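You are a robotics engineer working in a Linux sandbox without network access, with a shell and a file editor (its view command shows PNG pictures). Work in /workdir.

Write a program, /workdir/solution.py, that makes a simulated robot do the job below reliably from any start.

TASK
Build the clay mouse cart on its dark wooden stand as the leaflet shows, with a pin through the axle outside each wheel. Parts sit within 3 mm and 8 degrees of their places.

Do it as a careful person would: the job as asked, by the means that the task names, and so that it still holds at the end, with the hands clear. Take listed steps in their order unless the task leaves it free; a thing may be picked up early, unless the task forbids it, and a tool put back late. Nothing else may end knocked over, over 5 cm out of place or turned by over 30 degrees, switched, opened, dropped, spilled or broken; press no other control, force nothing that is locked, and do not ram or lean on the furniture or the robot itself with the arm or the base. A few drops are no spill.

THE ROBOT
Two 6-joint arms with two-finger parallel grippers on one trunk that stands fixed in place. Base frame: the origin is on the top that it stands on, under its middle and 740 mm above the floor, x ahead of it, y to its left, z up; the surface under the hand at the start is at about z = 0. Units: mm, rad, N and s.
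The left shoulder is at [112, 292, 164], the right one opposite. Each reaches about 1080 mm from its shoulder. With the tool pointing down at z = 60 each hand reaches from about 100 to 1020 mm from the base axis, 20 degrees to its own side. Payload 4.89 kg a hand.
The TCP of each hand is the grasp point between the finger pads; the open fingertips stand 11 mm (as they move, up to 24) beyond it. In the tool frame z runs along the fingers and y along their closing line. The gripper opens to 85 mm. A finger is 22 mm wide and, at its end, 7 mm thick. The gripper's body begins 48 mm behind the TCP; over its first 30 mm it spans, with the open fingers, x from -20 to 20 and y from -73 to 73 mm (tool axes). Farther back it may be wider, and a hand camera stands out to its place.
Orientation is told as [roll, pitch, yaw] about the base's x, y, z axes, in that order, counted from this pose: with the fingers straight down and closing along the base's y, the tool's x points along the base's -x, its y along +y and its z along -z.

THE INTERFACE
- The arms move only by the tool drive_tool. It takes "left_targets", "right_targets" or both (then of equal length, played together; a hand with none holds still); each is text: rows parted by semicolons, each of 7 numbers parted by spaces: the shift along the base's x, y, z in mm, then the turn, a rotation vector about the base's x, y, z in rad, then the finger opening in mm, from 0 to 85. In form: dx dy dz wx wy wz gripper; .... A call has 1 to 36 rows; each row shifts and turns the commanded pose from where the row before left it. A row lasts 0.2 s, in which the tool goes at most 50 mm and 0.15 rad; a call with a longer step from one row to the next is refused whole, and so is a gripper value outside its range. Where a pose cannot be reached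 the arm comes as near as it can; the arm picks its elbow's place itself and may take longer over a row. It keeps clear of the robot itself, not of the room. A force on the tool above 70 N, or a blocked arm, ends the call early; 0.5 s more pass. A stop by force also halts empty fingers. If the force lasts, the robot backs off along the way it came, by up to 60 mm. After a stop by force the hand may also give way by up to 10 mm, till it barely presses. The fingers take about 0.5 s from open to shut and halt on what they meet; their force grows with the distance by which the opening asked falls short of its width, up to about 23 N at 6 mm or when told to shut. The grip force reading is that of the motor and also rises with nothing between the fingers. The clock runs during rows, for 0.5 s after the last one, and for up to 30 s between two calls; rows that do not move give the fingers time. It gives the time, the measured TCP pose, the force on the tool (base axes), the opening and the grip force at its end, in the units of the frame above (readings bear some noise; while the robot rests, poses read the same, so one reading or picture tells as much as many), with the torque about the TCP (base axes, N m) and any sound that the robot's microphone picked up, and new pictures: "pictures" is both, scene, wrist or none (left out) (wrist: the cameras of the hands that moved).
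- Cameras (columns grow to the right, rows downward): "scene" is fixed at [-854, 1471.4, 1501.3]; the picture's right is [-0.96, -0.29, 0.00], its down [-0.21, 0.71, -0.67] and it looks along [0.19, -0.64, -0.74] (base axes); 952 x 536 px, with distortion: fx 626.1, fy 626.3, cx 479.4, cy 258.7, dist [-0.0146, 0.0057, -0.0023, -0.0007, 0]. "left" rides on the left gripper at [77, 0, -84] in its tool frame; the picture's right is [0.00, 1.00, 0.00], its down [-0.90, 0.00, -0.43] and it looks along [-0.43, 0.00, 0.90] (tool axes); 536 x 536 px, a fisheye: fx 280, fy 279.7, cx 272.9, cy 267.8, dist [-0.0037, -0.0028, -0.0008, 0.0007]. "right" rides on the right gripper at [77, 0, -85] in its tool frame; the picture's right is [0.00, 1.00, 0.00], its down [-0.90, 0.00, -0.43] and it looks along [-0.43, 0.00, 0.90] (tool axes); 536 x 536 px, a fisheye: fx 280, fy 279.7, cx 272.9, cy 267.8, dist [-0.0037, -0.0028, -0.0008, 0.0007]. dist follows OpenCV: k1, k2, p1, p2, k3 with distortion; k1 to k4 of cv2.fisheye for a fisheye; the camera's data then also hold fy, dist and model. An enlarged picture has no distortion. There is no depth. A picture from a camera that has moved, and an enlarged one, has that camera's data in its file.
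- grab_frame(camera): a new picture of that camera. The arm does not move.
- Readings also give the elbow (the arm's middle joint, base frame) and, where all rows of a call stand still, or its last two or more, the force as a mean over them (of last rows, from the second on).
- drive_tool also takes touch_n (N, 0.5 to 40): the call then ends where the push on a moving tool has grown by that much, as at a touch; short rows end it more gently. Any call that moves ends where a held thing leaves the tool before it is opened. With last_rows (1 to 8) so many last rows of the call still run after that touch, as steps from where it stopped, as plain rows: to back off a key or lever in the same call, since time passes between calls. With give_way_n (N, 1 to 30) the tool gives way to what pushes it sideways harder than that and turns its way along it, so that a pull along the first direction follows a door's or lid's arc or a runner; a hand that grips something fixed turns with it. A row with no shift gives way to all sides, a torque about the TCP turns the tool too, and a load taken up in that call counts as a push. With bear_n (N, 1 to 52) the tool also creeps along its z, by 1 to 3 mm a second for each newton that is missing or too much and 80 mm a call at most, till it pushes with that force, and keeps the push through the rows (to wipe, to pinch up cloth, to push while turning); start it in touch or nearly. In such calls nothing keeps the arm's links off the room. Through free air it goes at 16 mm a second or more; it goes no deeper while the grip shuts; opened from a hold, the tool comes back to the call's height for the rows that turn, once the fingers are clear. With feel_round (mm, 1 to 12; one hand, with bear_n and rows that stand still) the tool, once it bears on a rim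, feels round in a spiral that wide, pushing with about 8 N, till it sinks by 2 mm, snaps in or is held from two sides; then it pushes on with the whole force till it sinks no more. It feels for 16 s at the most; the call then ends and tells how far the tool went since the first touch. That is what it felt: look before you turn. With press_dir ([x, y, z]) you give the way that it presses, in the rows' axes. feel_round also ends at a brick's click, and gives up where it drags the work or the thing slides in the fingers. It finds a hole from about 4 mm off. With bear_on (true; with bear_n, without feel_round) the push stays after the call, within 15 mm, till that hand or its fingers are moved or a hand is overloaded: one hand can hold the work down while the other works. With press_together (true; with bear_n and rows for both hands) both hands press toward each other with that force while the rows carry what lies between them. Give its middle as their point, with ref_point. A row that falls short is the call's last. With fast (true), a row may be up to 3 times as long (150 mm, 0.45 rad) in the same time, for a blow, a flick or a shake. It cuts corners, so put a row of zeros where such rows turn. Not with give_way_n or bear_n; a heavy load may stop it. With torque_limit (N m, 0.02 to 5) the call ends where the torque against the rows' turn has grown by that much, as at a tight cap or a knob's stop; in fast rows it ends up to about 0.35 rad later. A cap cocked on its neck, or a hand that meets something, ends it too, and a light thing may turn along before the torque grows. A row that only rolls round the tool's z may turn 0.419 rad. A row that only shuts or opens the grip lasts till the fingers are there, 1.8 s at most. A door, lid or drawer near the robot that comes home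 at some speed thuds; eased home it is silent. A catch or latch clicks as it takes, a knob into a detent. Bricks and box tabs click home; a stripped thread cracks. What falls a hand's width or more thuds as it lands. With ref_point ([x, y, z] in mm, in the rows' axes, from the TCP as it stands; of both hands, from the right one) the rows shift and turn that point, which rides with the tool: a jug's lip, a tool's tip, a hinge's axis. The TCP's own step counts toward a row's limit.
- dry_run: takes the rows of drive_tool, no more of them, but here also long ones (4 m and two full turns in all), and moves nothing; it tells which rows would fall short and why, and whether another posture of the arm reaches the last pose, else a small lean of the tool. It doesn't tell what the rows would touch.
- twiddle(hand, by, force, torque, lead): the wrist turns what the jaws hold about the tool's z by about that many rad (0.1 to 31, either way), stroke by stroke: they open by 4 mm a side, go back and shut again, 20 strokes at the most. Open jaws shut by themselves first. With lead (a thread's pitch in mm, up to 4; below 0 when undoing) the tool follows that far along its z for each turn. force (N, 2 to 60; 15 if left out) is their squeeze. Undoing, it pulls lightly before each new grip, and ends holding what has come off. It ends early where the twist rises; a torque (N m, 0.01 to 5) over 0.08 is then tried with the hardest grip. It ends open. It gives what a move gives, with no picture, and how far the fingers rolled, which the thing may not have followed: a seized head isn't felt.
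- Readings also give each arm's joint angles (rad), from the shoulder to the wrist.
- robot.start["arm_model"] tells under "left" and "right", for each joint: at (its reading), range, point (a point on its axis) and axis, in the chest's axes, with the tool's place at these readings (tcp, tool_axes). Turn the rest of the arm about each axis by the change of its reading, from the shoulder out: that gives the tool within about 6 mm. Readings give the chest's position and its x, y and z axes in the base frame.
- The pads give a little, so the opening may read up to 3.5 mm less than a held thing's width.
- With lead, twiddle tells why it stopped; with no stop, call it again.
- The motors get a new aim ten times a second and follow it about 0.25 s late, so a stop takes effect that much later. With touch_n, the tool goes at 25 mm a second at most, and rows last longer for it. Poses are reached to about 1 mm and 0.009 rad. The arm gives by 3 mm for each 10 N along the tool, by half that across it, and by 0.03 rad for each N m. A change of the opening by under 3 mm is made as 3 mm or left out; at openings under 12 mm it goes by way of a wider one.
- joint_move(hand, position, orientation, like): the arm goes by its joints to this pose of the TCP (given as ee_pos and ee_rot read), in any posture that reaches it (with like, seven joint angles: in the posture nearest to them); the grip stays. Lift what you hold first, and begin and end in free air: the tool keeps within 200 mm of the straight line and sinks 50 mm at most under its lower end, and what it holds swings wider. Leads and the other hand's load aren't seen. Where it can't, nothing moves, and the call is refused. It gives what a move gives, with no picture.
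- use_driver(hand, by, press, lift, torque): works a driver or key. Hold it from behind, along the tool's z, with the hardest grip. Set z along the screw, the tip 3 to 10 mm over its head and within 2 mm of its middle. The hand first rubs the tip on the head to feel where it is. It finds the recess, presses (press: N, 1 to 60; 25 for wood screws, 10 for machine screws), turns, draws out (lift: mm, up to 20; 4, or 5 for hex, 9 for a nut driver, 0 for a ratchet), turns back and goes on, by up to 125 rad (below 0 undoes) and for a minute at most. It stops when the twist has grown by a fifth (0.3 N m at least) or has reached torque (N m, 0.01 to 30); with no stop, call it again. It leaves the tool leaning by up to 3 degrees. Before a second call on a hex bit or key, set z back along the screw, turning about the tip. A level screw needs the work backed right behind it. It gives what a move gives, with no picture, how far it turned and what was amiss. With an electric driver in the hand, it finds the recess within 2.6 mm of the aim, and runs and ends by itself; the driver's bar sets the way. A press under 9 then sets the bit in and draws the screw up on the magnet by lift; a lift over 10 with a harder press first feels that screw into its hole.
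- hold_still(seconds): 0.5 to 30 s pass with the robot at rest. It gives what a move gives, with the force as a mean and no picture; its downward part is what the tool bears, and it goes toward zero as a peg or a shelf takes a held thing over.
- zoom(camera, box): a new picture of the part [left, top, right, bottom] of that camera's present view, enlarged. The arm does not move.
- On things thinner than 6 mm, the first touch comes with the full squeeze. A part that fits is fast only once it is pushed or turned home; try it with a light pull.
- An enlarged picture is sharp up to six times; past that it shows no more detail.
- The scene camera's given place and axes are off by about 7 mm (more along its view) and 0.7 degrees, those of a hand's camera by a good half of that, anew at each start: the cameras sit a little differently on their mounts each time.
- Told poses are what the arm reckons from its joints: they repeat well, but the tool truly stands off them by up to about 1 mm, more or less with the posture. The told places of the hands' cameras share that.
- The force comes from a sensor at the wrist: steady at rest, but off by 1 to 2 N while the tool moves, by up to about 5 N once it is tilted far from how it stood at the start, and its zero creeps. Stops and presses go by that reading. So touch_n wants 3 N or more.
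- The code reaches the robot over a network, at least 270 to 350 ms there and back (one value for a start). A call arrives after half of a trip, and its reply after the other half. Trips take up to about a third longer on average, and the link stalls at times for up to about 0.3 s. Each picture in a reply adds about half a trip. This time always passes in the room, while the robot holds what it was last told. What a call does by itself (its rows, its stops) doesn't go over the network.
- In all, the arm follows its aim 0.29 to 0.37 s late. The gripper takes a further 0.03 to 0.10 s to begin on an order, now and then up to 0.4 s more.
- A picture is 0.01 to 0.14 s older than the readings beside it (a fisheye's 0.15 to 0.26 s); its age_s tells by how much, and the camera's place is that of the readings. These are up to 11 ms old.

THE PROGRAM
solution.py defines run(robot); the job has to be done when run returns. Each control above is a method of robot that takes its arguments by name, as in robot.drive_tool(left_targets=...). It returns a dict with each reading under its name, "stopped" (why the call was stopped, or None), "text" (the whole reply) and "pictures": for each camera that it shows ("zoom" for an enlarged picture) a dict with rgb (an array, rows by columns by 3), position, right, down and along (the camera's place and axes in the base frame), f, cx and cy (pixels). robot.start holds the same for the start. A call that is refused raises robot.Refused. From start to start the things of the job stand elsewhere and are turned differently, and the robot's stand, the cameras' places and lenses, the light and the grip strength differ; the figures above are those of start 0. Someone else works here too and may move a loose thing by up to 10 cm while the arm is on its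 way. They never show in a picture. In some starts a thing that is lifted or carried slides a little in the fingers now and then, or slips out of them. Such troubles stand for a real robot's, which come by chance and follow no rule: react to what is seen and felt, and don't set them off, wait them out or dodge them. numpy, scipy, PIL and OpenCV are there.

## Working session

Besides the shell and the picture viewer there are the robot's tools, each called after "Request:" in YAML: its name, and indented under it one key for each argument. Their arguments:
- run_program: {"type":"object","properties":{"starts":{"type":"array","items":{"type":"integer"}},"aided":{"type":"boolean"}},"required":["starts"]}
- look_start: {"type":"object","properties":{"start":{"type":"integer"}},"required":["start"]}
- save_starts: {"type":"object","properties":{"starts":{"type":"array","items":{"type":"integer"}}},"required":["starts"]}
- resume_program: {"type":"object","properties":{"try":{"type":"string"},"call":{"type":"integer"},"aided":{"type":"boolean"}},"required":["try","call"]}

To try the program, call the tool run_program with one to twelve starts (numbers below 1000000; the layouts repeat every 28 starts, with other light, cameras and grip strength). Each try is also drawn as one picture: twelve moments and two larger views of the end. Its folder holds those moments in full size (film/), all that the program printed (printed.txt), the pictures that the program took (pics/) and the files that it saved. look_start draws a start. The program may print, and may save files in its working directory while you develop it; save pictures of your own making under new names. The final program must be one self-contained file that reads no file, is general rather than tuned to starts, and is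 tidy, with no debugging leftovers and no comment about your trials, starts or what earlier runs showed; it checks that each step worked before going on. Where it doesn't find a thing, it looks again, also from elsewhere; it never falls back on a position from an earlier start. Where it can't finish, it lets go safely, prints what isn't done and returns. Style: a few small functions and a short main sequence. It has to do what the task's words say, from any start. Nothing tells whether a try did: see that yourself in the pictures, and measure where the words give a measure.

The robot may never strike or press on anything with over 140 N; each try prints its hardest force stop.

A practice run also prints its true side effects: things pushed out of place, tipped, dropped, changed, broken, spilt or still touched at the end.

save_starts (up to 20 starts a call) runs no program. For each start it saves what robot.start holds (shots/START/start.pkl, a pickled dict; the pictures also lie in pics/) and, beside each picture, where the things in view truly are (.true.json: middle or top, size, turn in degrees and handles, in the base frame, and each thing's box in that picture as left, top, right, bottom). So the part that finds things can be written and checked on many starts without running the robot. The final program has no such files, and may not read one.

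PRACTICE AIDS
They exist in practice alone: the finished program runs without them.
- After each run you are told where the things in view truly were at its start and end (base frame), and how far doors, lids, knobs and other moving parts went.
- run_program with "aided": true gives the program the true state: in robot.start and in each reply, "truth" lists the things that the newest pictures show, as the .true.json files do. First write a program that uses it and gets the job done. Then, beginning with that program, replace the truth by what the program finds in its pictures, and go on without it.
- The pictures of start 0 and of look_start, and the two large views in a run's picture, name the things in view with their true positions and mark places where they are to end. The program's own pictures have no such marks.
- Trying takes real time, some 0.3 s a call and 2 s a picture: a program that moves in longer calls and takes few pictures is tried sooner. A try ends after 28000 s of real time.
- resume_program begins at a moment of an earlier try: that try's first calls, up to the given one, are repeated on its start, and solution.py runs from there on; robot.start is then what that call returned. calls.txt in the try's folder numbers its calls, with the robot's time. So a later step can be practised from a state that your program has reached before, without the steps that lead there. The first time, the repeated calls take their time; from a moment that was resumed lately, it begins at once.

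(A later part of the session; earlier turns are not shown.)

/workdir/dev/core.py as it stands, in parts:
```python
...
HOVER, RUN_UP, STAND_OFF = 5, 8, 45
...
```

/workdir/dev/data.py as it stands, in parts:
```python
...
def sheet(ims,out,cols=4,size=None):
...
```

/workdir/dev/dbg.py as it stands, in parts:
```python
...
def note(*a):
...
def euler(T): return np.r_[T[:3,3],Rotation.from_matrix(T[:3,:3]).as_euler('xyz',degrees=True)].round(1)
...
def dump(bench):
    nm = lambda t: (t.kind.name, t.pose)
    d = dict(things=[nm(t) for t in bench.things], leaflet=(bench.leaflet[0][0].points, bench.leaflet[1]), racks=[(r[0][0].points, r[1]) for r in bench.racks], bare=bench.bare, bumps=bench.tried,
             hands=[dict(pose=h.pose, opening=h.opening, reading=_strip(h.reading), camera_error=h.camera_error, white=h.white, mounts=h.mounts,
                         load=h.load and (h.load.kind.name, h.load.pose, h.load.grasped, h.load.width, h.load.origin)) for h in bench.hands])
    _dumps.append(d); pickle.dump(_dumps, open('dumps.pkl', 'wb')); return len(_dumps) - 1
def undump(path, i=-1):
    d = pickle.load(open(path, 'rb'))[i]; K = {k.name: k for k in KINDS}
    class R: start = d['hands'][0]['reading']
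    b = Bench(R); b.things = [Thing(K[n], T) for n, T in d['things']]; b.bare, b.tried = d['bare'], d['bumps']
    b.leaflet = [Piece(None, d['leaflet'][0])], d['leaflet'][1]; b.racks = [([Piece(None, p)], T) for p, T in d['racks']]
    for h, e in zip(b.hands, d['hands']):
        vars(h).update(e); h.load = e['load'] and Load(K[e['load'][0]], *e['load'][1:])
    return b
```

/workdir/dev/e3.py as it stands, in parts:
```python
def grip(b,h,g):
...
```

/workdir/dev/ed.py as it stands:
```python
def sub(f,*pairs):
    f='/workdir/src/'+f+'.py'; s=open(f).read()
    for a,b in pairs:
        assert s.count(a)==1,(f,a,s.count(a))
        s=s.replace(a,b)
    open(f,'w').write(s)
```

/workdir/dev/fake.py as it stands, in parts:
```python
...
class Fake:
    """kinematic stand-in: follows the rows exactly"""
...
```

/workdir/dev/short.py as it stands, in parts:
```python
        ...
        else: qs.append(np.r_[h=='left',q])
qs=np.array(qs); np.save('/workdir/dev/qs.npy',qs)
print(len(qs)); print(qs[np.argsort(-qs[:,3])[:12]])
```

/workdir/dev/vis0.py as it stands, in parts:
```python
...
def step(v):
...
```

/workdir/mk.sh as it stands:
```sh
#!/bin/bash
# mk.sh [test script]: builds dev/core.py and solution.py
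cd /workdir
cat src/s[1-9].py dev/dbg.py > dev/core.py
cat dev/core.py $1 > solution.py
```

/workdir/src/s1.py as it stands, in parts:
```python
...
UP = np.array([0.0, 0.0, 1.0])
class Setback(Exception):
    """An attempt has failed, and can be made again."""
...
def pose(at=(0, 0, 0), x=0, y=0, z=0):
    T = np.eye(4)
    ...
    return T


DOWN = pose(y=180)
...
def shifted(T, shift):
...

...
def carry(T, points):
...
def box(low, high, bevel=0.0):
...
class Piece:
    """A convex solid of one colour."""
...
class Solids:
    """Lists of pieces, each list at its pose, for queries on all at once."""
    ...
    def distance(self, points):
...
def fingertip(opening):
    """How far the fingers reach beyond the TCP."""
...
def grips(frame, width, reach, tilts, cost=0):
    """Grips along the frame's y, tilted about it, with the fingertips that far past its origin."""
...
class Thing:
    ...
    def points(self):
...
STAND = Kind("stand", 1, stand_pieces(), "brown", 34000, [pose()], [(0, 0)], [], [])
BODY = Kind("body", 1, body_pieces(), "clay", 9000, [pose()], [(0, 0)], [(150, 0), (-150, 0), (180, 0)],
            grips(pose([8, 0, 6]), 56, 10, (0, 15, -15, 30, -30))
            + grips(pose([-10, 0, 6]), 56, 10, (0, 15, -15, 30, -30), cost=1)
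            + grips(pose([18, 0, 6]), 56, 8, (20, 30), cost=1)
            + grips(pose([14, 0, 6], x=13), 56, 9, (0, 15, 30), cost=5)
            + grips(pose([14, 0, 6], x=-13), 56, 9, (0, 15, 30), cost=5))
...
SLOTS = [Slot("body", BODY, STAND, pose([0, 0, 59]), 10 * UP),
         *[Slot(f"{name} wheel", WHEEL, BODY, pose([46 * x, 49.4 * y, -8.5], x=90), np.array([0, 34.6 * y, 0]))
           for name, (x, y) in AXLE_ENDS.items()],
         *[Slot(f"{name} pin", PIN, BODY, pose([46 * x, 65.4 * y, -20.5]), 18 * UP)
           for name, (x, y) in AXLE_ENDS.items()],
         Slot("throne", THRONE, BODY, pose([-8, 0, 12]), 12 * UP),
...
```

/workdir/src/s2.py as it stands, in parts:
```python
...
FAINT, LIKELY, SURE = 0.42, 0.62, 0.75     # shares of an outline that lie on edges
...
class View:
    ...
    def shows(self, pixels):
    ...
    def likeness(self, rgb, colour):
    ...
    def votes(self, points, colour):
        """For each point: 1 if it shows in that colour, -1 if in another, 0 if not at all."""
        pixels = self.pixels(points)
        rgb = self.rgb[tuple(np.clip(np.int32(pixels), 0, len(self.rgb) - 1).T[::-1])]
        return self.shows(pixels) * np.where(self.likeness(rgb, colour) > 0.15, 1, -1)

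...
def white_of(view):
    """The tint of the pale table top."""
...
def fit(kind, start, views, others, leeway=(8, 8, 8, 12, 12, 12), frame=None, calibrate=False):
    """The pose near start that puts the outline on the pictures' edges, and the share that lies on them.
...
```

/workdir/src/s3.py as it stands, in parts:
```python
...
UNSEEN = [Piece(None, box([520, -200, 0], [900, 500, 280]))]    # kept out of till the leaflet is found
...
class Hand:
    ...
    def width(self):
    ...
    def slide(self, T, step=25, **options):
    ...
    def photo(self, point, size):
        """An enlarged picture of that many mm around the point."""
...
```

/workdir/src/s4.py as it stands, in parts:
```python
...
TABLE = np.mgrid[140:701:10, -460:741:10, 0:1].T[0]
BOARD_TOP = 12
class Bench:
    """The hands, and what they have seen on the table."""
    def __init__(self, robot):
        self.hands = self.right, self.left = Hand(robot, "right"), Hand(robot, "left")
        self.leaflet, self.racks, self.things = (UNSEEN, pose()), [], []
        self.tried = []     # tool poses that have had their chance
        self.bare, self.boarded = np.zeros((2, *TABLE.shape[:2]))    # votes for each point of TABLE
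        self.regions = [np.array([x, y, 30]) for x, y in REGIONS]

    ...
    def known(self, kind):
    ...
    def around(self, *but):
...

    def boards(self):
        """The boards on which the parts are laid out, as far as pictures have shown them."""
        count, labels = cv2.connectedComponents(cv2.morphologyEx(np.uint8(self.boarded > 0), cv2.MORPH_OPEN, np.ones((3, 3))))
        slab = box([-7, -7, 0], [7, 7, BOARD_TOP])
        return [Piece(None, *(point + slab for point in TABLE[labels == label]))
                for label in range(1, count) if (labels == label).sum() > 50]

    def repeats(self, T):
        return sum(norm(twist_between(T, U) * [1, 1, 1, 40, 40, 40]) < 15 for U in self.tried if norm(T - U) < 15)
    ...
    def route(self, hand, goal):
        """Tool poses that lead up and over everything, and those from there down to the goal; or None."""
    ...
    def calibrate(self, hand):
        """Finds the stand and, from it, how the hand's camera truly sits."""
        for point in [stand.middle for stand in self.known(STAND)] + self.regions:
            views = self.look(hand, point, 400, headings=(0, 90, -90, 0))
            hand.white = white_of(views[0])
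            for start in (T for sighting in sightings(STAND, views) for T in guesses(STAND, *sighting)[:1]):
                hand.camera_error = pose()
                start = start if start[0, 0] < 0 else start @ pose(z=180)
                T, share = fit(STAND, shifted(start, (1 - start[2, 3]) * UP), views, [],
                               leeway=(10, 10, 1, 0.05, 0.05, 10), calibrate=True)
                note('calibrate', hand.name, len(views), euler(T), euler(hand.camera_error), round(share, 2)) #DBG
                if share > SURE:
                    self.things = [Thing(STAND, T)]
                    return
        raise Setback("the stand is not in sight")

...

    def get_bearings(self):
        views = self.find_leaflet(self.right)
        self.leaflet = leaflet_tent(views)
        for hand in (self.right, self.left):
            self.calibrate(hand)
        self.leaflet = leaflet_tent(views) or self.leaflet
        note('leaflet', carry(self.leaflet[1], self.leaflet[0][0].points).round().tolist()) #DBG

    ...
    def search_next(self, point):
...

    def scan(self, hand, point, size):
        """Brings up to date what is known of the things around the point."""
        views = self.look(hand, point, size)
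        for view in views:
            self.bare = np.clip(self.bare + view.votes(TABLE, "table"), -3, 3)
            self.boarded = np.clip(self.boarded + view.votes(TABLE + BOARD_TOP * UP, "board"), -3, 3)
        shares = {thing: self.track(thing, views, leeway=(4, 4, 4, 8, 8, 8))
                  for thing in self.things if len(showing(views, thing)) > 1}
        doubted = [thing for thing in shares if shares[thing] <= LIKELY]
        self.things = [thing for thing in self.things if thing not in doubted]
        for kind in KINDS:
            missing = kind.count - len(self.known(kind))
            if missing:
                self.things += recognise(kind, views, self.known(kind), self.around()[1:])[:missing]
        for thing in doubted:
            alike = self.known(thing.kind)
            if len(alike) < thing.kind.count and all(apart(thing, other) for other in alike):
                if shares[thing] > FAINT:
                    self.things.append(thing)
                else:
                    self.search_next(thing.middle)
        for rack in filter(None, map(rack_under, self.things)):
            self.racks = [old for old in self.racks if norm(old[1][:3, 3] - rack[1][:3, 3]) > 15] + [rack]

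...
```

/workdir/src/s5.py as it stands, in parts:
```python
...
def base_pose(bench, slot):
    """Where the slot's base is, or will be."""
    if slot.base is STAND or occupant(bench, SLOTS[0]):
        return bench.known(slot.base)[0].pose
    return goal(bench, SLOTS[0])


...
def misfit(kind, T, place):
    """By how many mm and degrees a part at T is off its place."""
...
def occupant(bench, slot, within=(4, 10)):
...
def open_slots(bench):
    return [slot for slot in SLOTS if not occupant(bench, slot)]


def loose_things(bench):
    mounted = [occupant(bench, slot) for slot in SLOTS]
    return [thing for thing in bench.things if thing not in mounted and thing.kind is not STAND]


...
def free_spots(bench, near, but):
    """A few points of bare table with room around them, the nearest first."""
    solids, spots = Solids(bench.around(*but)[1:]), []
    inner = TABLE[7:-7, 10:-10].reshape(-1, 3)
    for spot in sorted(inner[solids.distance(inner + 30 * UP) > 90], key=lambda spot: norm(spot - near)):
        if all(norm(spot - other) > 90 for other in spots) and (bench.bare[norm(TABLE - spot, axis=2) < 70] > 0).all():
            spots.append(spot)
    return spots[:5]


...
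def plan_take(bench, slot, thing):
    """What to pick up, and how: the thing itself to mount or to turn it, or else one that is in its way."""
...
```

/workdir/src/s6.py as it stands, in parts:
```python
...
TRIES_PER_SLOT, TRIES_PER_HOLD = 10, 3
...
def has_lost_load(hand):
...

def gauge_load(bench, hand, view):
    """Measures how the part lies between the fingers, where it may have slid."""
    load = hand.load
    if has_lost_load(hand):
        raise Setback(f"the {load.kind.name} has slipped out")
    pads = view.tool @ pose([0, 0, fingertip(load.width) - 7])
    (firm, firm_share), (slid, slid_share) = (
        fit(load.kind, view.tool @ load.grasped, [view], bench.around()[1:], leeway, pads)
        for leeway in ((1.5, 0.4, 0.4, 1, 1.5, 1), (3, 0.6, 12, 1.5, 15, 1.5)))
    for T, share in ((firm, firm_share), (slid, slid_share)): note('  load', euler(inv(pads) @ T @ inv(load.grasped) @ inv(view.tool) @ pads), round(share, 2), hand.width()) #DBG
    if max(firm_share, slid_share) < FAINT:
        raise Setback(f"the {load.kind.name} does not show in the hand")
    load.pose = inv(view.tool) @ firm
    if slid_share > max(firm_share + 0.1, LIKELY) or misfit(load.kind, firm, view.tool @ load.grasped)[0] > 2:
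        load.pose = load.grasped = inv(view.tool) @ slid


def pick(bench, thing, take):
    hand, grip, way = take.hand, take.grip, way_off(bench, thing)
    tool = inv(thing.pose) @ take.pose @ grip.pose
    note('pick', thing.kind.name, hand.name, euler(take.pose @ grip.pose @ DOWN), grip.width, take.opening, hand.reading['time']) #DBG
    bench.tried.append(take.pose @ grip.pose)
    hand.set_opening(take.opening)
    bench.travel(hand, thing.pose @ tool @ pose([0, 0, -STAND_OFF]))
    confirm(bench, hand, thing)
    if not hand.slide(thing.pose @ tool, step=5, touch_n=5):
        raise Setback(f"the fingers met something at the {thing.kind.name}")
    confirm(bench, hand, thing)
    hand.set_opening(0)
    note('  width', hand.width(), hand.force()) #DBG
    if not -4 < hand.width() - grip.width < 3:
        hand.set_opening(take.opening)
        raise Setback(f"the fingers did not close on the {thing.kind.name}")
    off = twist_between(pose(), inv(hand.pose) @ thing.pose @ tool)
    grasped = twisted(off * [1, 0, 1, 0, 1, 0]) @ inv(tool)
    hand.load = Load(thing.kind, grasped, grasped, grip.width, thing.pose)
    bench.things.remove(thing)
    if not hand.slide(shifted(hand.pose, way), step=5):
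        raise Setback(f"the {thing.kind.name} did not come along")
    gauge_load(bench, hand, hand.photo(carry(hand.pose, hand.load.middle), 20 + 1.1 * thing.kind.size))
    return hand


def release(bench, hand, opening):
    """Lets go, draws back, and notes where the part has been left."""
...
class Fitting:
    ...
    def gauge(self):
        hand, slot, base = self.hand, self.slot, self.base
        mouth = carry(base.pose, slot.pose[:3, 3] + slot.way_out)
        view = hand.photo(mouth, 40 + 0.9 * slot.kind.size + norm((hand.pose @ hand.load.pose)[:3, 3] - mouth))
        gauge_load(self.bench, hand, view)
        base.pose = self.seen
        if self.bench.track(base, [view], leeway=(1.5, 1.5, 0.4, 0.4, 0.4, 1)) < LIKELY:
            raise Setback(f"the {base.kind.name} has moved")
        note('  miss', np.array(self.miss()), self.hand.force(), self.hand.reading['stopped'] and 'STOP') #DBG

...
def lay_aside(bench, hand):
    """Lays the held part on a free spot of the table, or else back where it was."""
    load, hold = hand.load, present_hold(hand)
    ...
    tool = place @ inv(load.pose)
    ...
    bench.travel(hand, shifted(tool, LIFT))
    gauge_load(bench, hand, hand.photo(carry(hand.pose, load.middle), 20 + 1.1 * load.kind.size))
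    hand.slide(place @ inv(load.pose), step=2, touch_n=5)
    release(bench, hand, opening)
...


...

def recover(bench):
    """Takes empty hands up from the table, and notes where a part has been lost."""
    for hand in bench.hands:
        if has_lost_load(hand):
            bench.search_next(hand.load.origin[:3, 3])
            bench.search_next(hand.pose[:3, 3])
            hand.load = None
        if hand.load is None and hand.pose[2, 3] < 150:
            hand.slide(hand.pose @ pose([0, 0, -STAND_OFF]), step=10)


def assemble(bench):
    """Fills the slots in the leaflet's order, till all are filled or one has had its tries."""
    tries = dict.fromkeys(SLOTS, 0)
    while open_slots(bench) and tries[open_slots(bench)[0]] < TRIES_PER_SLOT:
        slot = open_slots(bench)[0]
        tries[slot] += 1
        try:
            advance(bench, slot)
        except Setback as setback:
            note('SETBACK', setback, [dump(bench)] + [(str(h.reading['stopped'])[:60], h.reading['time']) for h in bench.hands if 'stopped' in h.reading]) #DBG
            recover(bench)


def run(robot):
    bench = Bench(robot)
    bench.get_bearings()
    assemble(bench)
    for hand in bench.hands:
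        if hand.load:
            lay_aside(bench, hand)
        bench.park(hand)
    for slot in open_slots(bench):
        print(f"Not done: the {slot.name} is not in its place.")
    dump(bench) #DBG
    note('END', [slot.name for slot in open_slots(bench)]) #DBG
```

View /tmp/a.png

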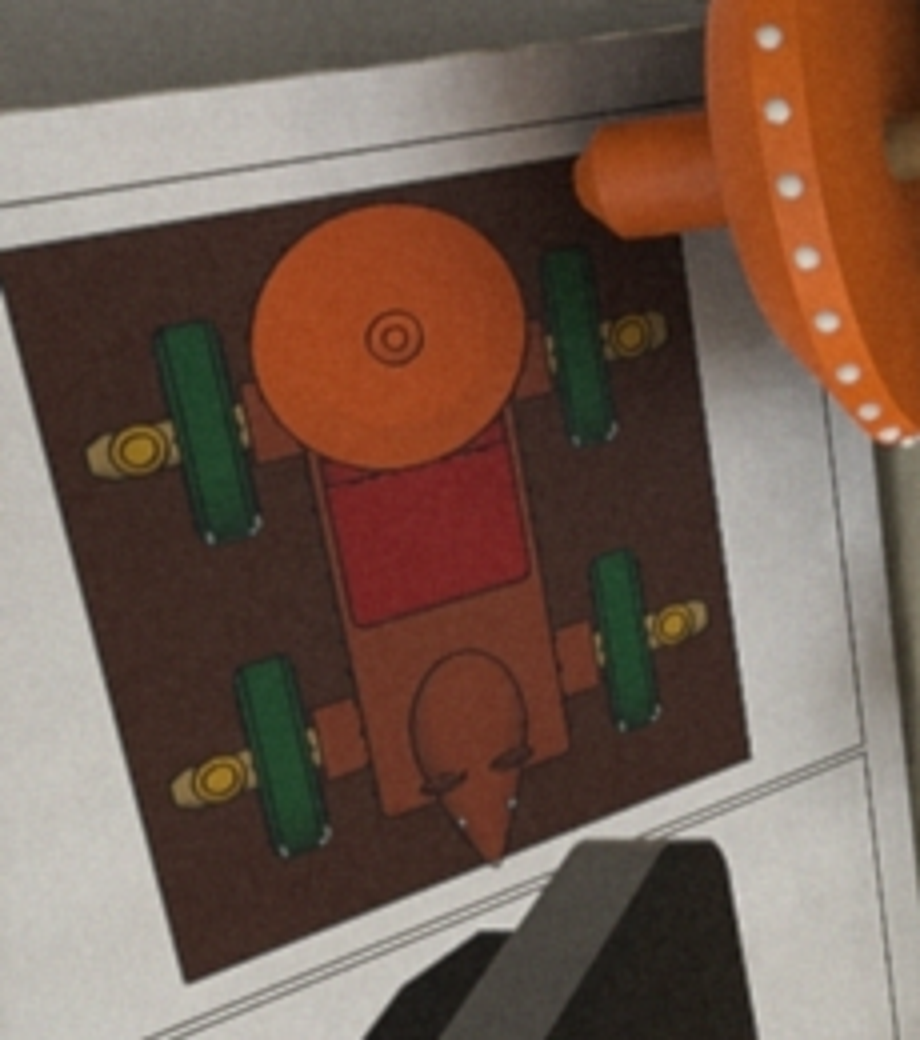

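```bash
cd /workdir/dev; cat > /tmp/e.py <<'E'
import sys; sys.path.insert(0,'/workdir/dev')
from ed import sub
sub('s4',
('''    def boards(self):
        """The boards on which the parts are laid out, as far as pictures have shown them."""
        count, labels = cv2.connectedComponents(cv2.morphologyEx(np.uint8(self.boarded > 0), cv2.MORPH_OPEN, np.ones((3, 3))))
        slab = box([-7, -7, 0], [7, 7, BOARD_TOP])
        return [Piece(None, *(point + slab for point in TABLE[labels == label]))
                for label in range(1, count) if (labels == label).sum() > 50]

''',''),
('self.leaflet, self.racks, self.things = (UNSEEN, pose()), [], []','self.leaflet, self.boards, self.racks, self.things = (UNSEEN, pose()), [], [], []'),
('''        for view in views:
            self.bare = np.clip(self.bare + view.votes(TABLE, "table"), -3, 3)
            self.boarded = np.clip(self.boarded + view.votes(TABLE + BOARD_TOP * UP, "board"), -3, 3)
''','''        self.map_table(views)
'''),
('''    def scan(self,''','''    def map_table(self, views):
        """Notes where the table is bare, and where the boards lie."""
        for view in views:
            self.bare = np.clip(self.bare + view.votes(TABLE, "table"), -3, 3)
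            self.boarded = np.clip(self.boarded + view.votes(TABLE + BOARD_TOP * UP, "board"), -3, 3)
        solid = cv2.morphologyEx(np.uint8(self.boarded > 0), cv2.MORPH_OPEN, np.ones((3, 3)))
        count, labels = cv2.connectedComponents(solid)
        tile = box([-7, -7, 0], [7, 7, BOARD_TOP])
        self.boards = [Piece(None, *(point + tile for point in TABLE[labels == label]))
                       for label in range(1, count) if (labels == label).sum() > 50]

    def scan(self,'''),
('''            hand.white = white_of(views[0])
''','''            hand.white = white_of(views[0]) if views else hand.white
'''),
('''    def get_bearings(self):
''','''    def get_bearings(self):
        self.things = []
'''))
sub('s5',
('TABLE[7:-7, 10:-10]','TABLE[7:-7, 8:-10]'),
('''    if slot.base is STAND or occupant''','''    if not bench.known(STAND):
        raise Setback("the stand is not in sight")
    if slot.base is STAND or occupant'''),
('''    return [slot for slot in SLOTS if not occupant(bench, slot)]''',
 '''    return [slot for slot in SLOTS if not (bench.known(STAND) and occupant(bench, slot))]'''),
('''    mounted = [occupant(bench, slot) for slot in SLOTS]''','''    mounted = [occupant(bench, slot) for slot in SLOTS if bench.known(STAND)]'''))
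s=open('/workdir/src/s6.py').read()
a=s.index('def gauge_load'); b=s.index('def pick')
s=s[:a]+'''def gauge_load(bench, hand, view):
    """Measures how the part lies between the fingers, where it may have slid; tells whether it shows."""
    load = hand.load
    if has_lost_load(hand):
        raise Setback(f"the {load.kind.name} has slipped out")
    pads, expected = view.tool @ pose([0, 0, fingertip(load.width) - 7]), view.tool @ load.grasped

    def fitted(turn, leeway):
        return fit(load.kind, pads @ pose(y=turn) @ inv(pads) @ expected, [view], bench.around()[1:], leeway, pads)

    firm, firm_share = fitted(0, (1.5, 0.4, 0.4, 1, 1.5, 1))
    turns = [0] if firm_share > LIKELY else [0, 20, -20, 40, -40]
    slid, slid_share = max((fitted(turn, (3, 0.6, 12, 1.5, 15, 1.5)) for turn in turns), key=lambda pair: pair[1])
    for T, share in ((firm, firm_share), (slid, slid_share)): note('  load', euler(inv(pads) @ T @ inv(expected) @ pads), round(share, 2), hand.width()) #DBG
    if max(firm_share, slid_share) < FAINT:
        return False
    load.pose = inv(view.tool) @ firm
    if slid_share > max(firm_share + 0.1, LIKELY) or misfit(load.kind, firm, expected)[0] > 2:
        load.pose = load.grasped = inv(view.tool) @ slid
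    return True


def look_at_load(bench, hand):
    gauge_load(bench, hand, hand.photo(carry(hand.pose, hand.load.middle), 20 + 1.1 * hand.load.kind.size))


'''+s[b:]
a=s.index('def recover')
s=s[:a]+'''def recover(bench):
    """Takes empty hands up from the table, and notes where a part has been lost."""
    for hand in bench.hands:
        if has_lost_load(hand):
            bench.search_next(hand.load.origin[:3, 3])
            bench.search_next(hand.pose[:3, 3])
            hand.load = None
        if hand.load is None and hand.pose[2, 3] < 150:
            hand.slide(hand.pose @ pose([0, 0, -STAND_OFF]), step=10)


def attempt(bench, step, *arguments):
    """Tells whether a step went without a setback."""
    try:
        step(bench, *arguments)
        return True
    except Setback as setback:
        note('SETBACK', setback, [dump(bench)] + [(str(h.reading['stopped'])[:60], h.reading['time']) for h in bench.hands if 'stopped' in h.reading]) #DBG
        bench.setback = setback
        recover(bench)
        return False


def assemble(bench):
    """Fills the slots in the leaflet's order, till all are filled or one has had its tries."""
    tries = dict.fromkeys(SLOTS, 0)
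    while open_slots(bench) and tries[slot := open_slots(bench)[0]] < TRIES_PER_SLOT:
        tries[slot] += 1
        attempt(bench, advance, slot) if bench.known(STAND) else attempt(bench, Bench.search)


def withdraw(bench, hand):
    """Frees the hand and takes it clear of the work."""
    if hand.load and not attempt(bench, lay_aside, hand) and hand.load:
        hand.slide(shifted(hand.pose, -carry(hand.pose, hand.load.points)[:, 2].min() * UP), step=5, touch_n=5)
        release(bench, hand, hand.load.width + 10)
    attempt(bench, Bench.park, hand)


def run(robot):
    bench = Bench(robot)
    if any(attempt(bench, Bench.get_bearings) for _ in range(3)):
        assemble(bench)
    for hand in sorted(bench.hands, key=lambda hand: hand.load is None):
        withdraw(bench, hand)
    if open_slots(bench):
        print(f"Not done: {', '.join(slot.name for slot in open_slots(bench))}. Last setback: {bench.setback}.")
    dump(bench) #DBG
    note('END', [slot.name for slot in open_slots(bench)]) #DBG
'''
open('/workdir/src/s6.py','w').write(s)
sub('s6',
('''    if not hand.slide(thing.pose @ tool, step=5, touch_n=5):
        raise Setback(f"the fingers met something at the {thing.kind.name}")
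''','''    if not hand.slide(thing.pose @ tool, step=5, touch_n=5):
        if norm((thing.pose @ tool - hand.pose)[:3, 3]) > 4:
            raise Setback(f"the fingers met something at the {thing.kind.name}")
        hand.slide(hand.pose @ pose([0, 0, -1]))
'''),
('''    gauge_load(bench, hand, hand.photo(carry(hand.pose, hand.load.middle), 20 + 1.1 * thing.kind.size))
''','''    look_at_load(bench, hand)
'''),
('''    gauge_load(bench, hand, hand.photo(carry(hand.pose, load.middle), 20 + 1.1 * load.kind.size))
''','''    look_at_load(bench, hand)
'''),
('''        gauge_load(self.bench, hand, view)
''','''        if not gauge_load(self.bench, hand, view):
            raise Setback(f"the {slot.kind.name} does not show in the hand")
'''))
sub('s4',('''        self.tried = []     # tool poses that have had their chance
''','''        self.tried = []     # tool poses that have had their chance
        self.setback = None
'''))
s=open('/workdir/dev/dbg.py').read()
s=s.replace("bare=bench.bare,","bare=bench.bare, boarded=bench.boarded,").replace("b.bare, b.tried = d['bare'], d['bumps']","b.tried = d['bumps']\n    if 'boarded' in d: b.bare, b.boarded = d['bare'], d['boarded']; b.map_table([])\n    else: b.bare = d['bare'].reshape(57, 121).T")
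open('/workdir/dev/dbg.py','w').write(s)
E
python /tmp/e.py; cd ..; ./mk.sh; cd dev; export OMP_NUM_THREADS=1 OPENBLAS_NUM_THREADS=1; cat > o7.py <<'E'
from o3 import *
b=undump('../runs/011_start26/dumps.pkl',0); body=b.known(BODY)[0]; b.tried=[]
th,take=plan_take(b,SLOTS[0],body); print(take.cost,euler(take.pose@take.grip.pose@DOWN),BODY.grips.index(take.grip),take.opening)
h=take.hand; print(b.route(h,take.pose@take.grip.pose@pose([0,0,-45])) is not None)
from data import load,sheet
from fake import Fake
ims=[]
for s in (9,20,26,13):
    G,th=load(s); b=Bench(Fake(s))
    for g in G:
        if g[2]==420: b.map_table(g[3])
    im=np.zeros((*b.bare.shape,3),np.uint8); im[b.bare>0]=200; im[b.boarded>0]=(200,120,0); im[Solids([(b.boards,pose())]).distance(TABLE.reshape(-1,3)+5*UP).reshape(b.bare.shape)<0,2]=160
    ims.append(cv2.resize(im,None,fx=4,fy=4,interpolation=0)); print([ (p.points.min(0)[:2],p.points.max(0)[:2]) for p in b.boards])
sheet(ims,'a',4)
E
python o7.py
```

```text
    plan body [220.3 474.2  29.1  -0.    0.2 -65.1] 4 64 14.3
      aside body 4 True
7.046888126966141 [229.6 459.9  45.3  13.5 -14.8 111.4] 33 76
TrueTraceback (most recent call last):
  File "/workdir/dev/o7.py", line 11, in <module>
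    if g[2]==420: b.map_table(g[3])
                  ~~~~~~~~~~~^^^^^^
  File "/workdir/dev/core.py", line 914, in map_table
    self.bare = np.clip(self.bare + view.votes(TABLE, "table"), -3, 3)
                                    ~~~~~~~~~~^^^^^^^^^^^^^^^^
  File "/workdir/dev/core.py", line 355, in votes
    return self.shows(pixels) * np.where(self.likeness(rgb, colour) > 0.15, 1, -1)
           ~~~~~~~~~~~~~~~~~~~^~~~~~~~~~~~~~~~~~~~~~~~~~~~~~~~~~~~~~~~~~~~~~~~~~~~
ValueError: operands could not be broadcast together with shapes (121,57) (57,121) 
```

View /workdir/pics/a.png

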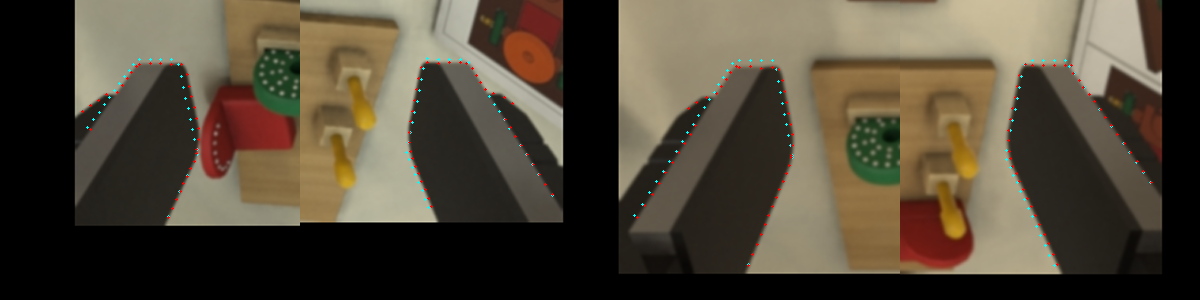

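```bash
cd /workdir/dev; python - <<'E'
from ed import sub
sub('s2',('''        rgb = self.rgb[tuple(np.clip(np.int32(pixels), 0, len(self.rgb) - 1).T[::-1])]
        return self.shows(pixels) * np.where(self.likeness(rgb, colour) > 0.15, 1, -1)''','''        columns, rows = np.moveaxis(np.int32(np.clip(pixels, 0, len(self.rgb) - 1)), -1, 0)
        return self.shows(pixels) * np.where(self.likeness(self.rgb[rows, columns], colour) > 0.15, 1, -1)'''))
E
../mk.sh; export OMP_NUM_THREADS=1 OPENBLAS_NUM_THREADS=1; python o7.py
```

```text
    plan body [220.3 474.2  29.1  -0.    0.2 -65.1] 4 64 14.3
      aside body 4 True
7.046888126966141 [229.6 459.9  45.3  13.5 -14.8 111.4] 33 76
True
[(array([ 193., -177.]), array([477.,  37.])), (array([203., 283.]), array([477., 567.]))]
[(array([ 243., -217.]), array([527., -13.])), (array([273., 233.]), array([527., 517.]))]
[(array([ 193., -177.]), array([477.,  37.])), (array([183., 273.]), array([477., 577.]))]
[(array([ 203., -167.]), array([477.,  37.])), (array([193., 283.]), array([477., 577.]))]
```

View /workdir/pics/a.png

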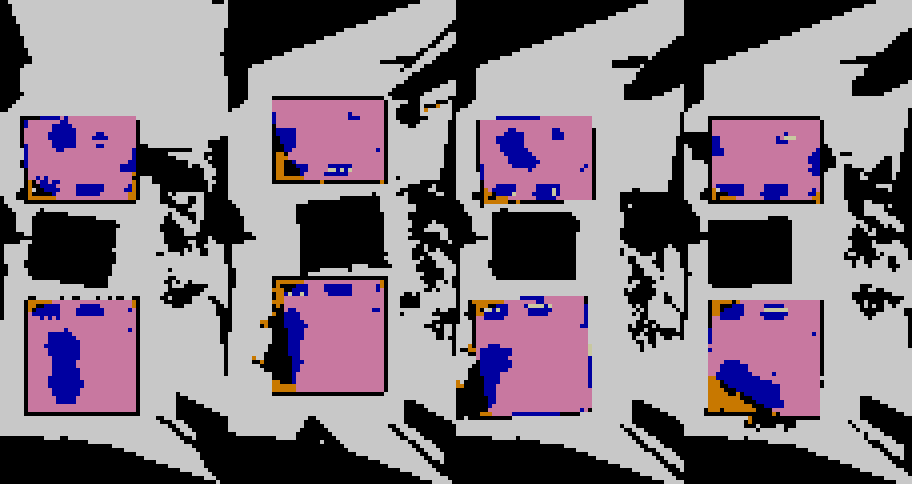

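```bash
cd /workdir/dev; python - <<'E'
from ed import sub
sub('s4',('''        tile = box([-7, -7, 0], [7, 7, BOARD_TOP])
        self.boards = [Piece(None, *(point + tile for point in TABLE[labels == label]))
                       for label in range(1, count) if (labels == label).sum() > 50]
''','''        areas = [np.float32(TABLE[labels == label, :2]) for label in range(1, count)]
        self.boards = [Piece(None, carry(pose([x, y, 0], z=turn), box([-a / 2 - 6, -b / 2 - 6, 0], [a / 2 + 6, b / 2 + 6, BOARD_TOP])))
                       for (x, y), (a, b), turn in (cv2.minAreaRect(area) for area in areas if len(area) > 50)]
'''))
E
../mk.sh; export OMP_NUM_THREADS=1 OPENBLAS_NUM_THREADS=1; python o7.py
```

```text
    plan body [220.3 474.2  29.1  -0.    0.2 -65.1] 4 64 14.3
      aside body 4 True
7.046888126966141 [229.6 459.9  45.3  13.5 -14.8 111.4] 33 76
True
[(array([ 194., -176.]), array([476.,  36.])), (array([204., 284.]), array([476., 566.]))]
[(array([ 244., -216.]), array([526., -14.])), (array([274., 234.]), array([526., 516.]))]
[(array([ 194., -176.]), array([476.,  36.])), (array([176.49, 268.66]), array([479.57, 582.27]))]
[(array([ 204., -166.]), array([476.,  36.])), (array([194., 284.]), array([476., 576.]))]
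```

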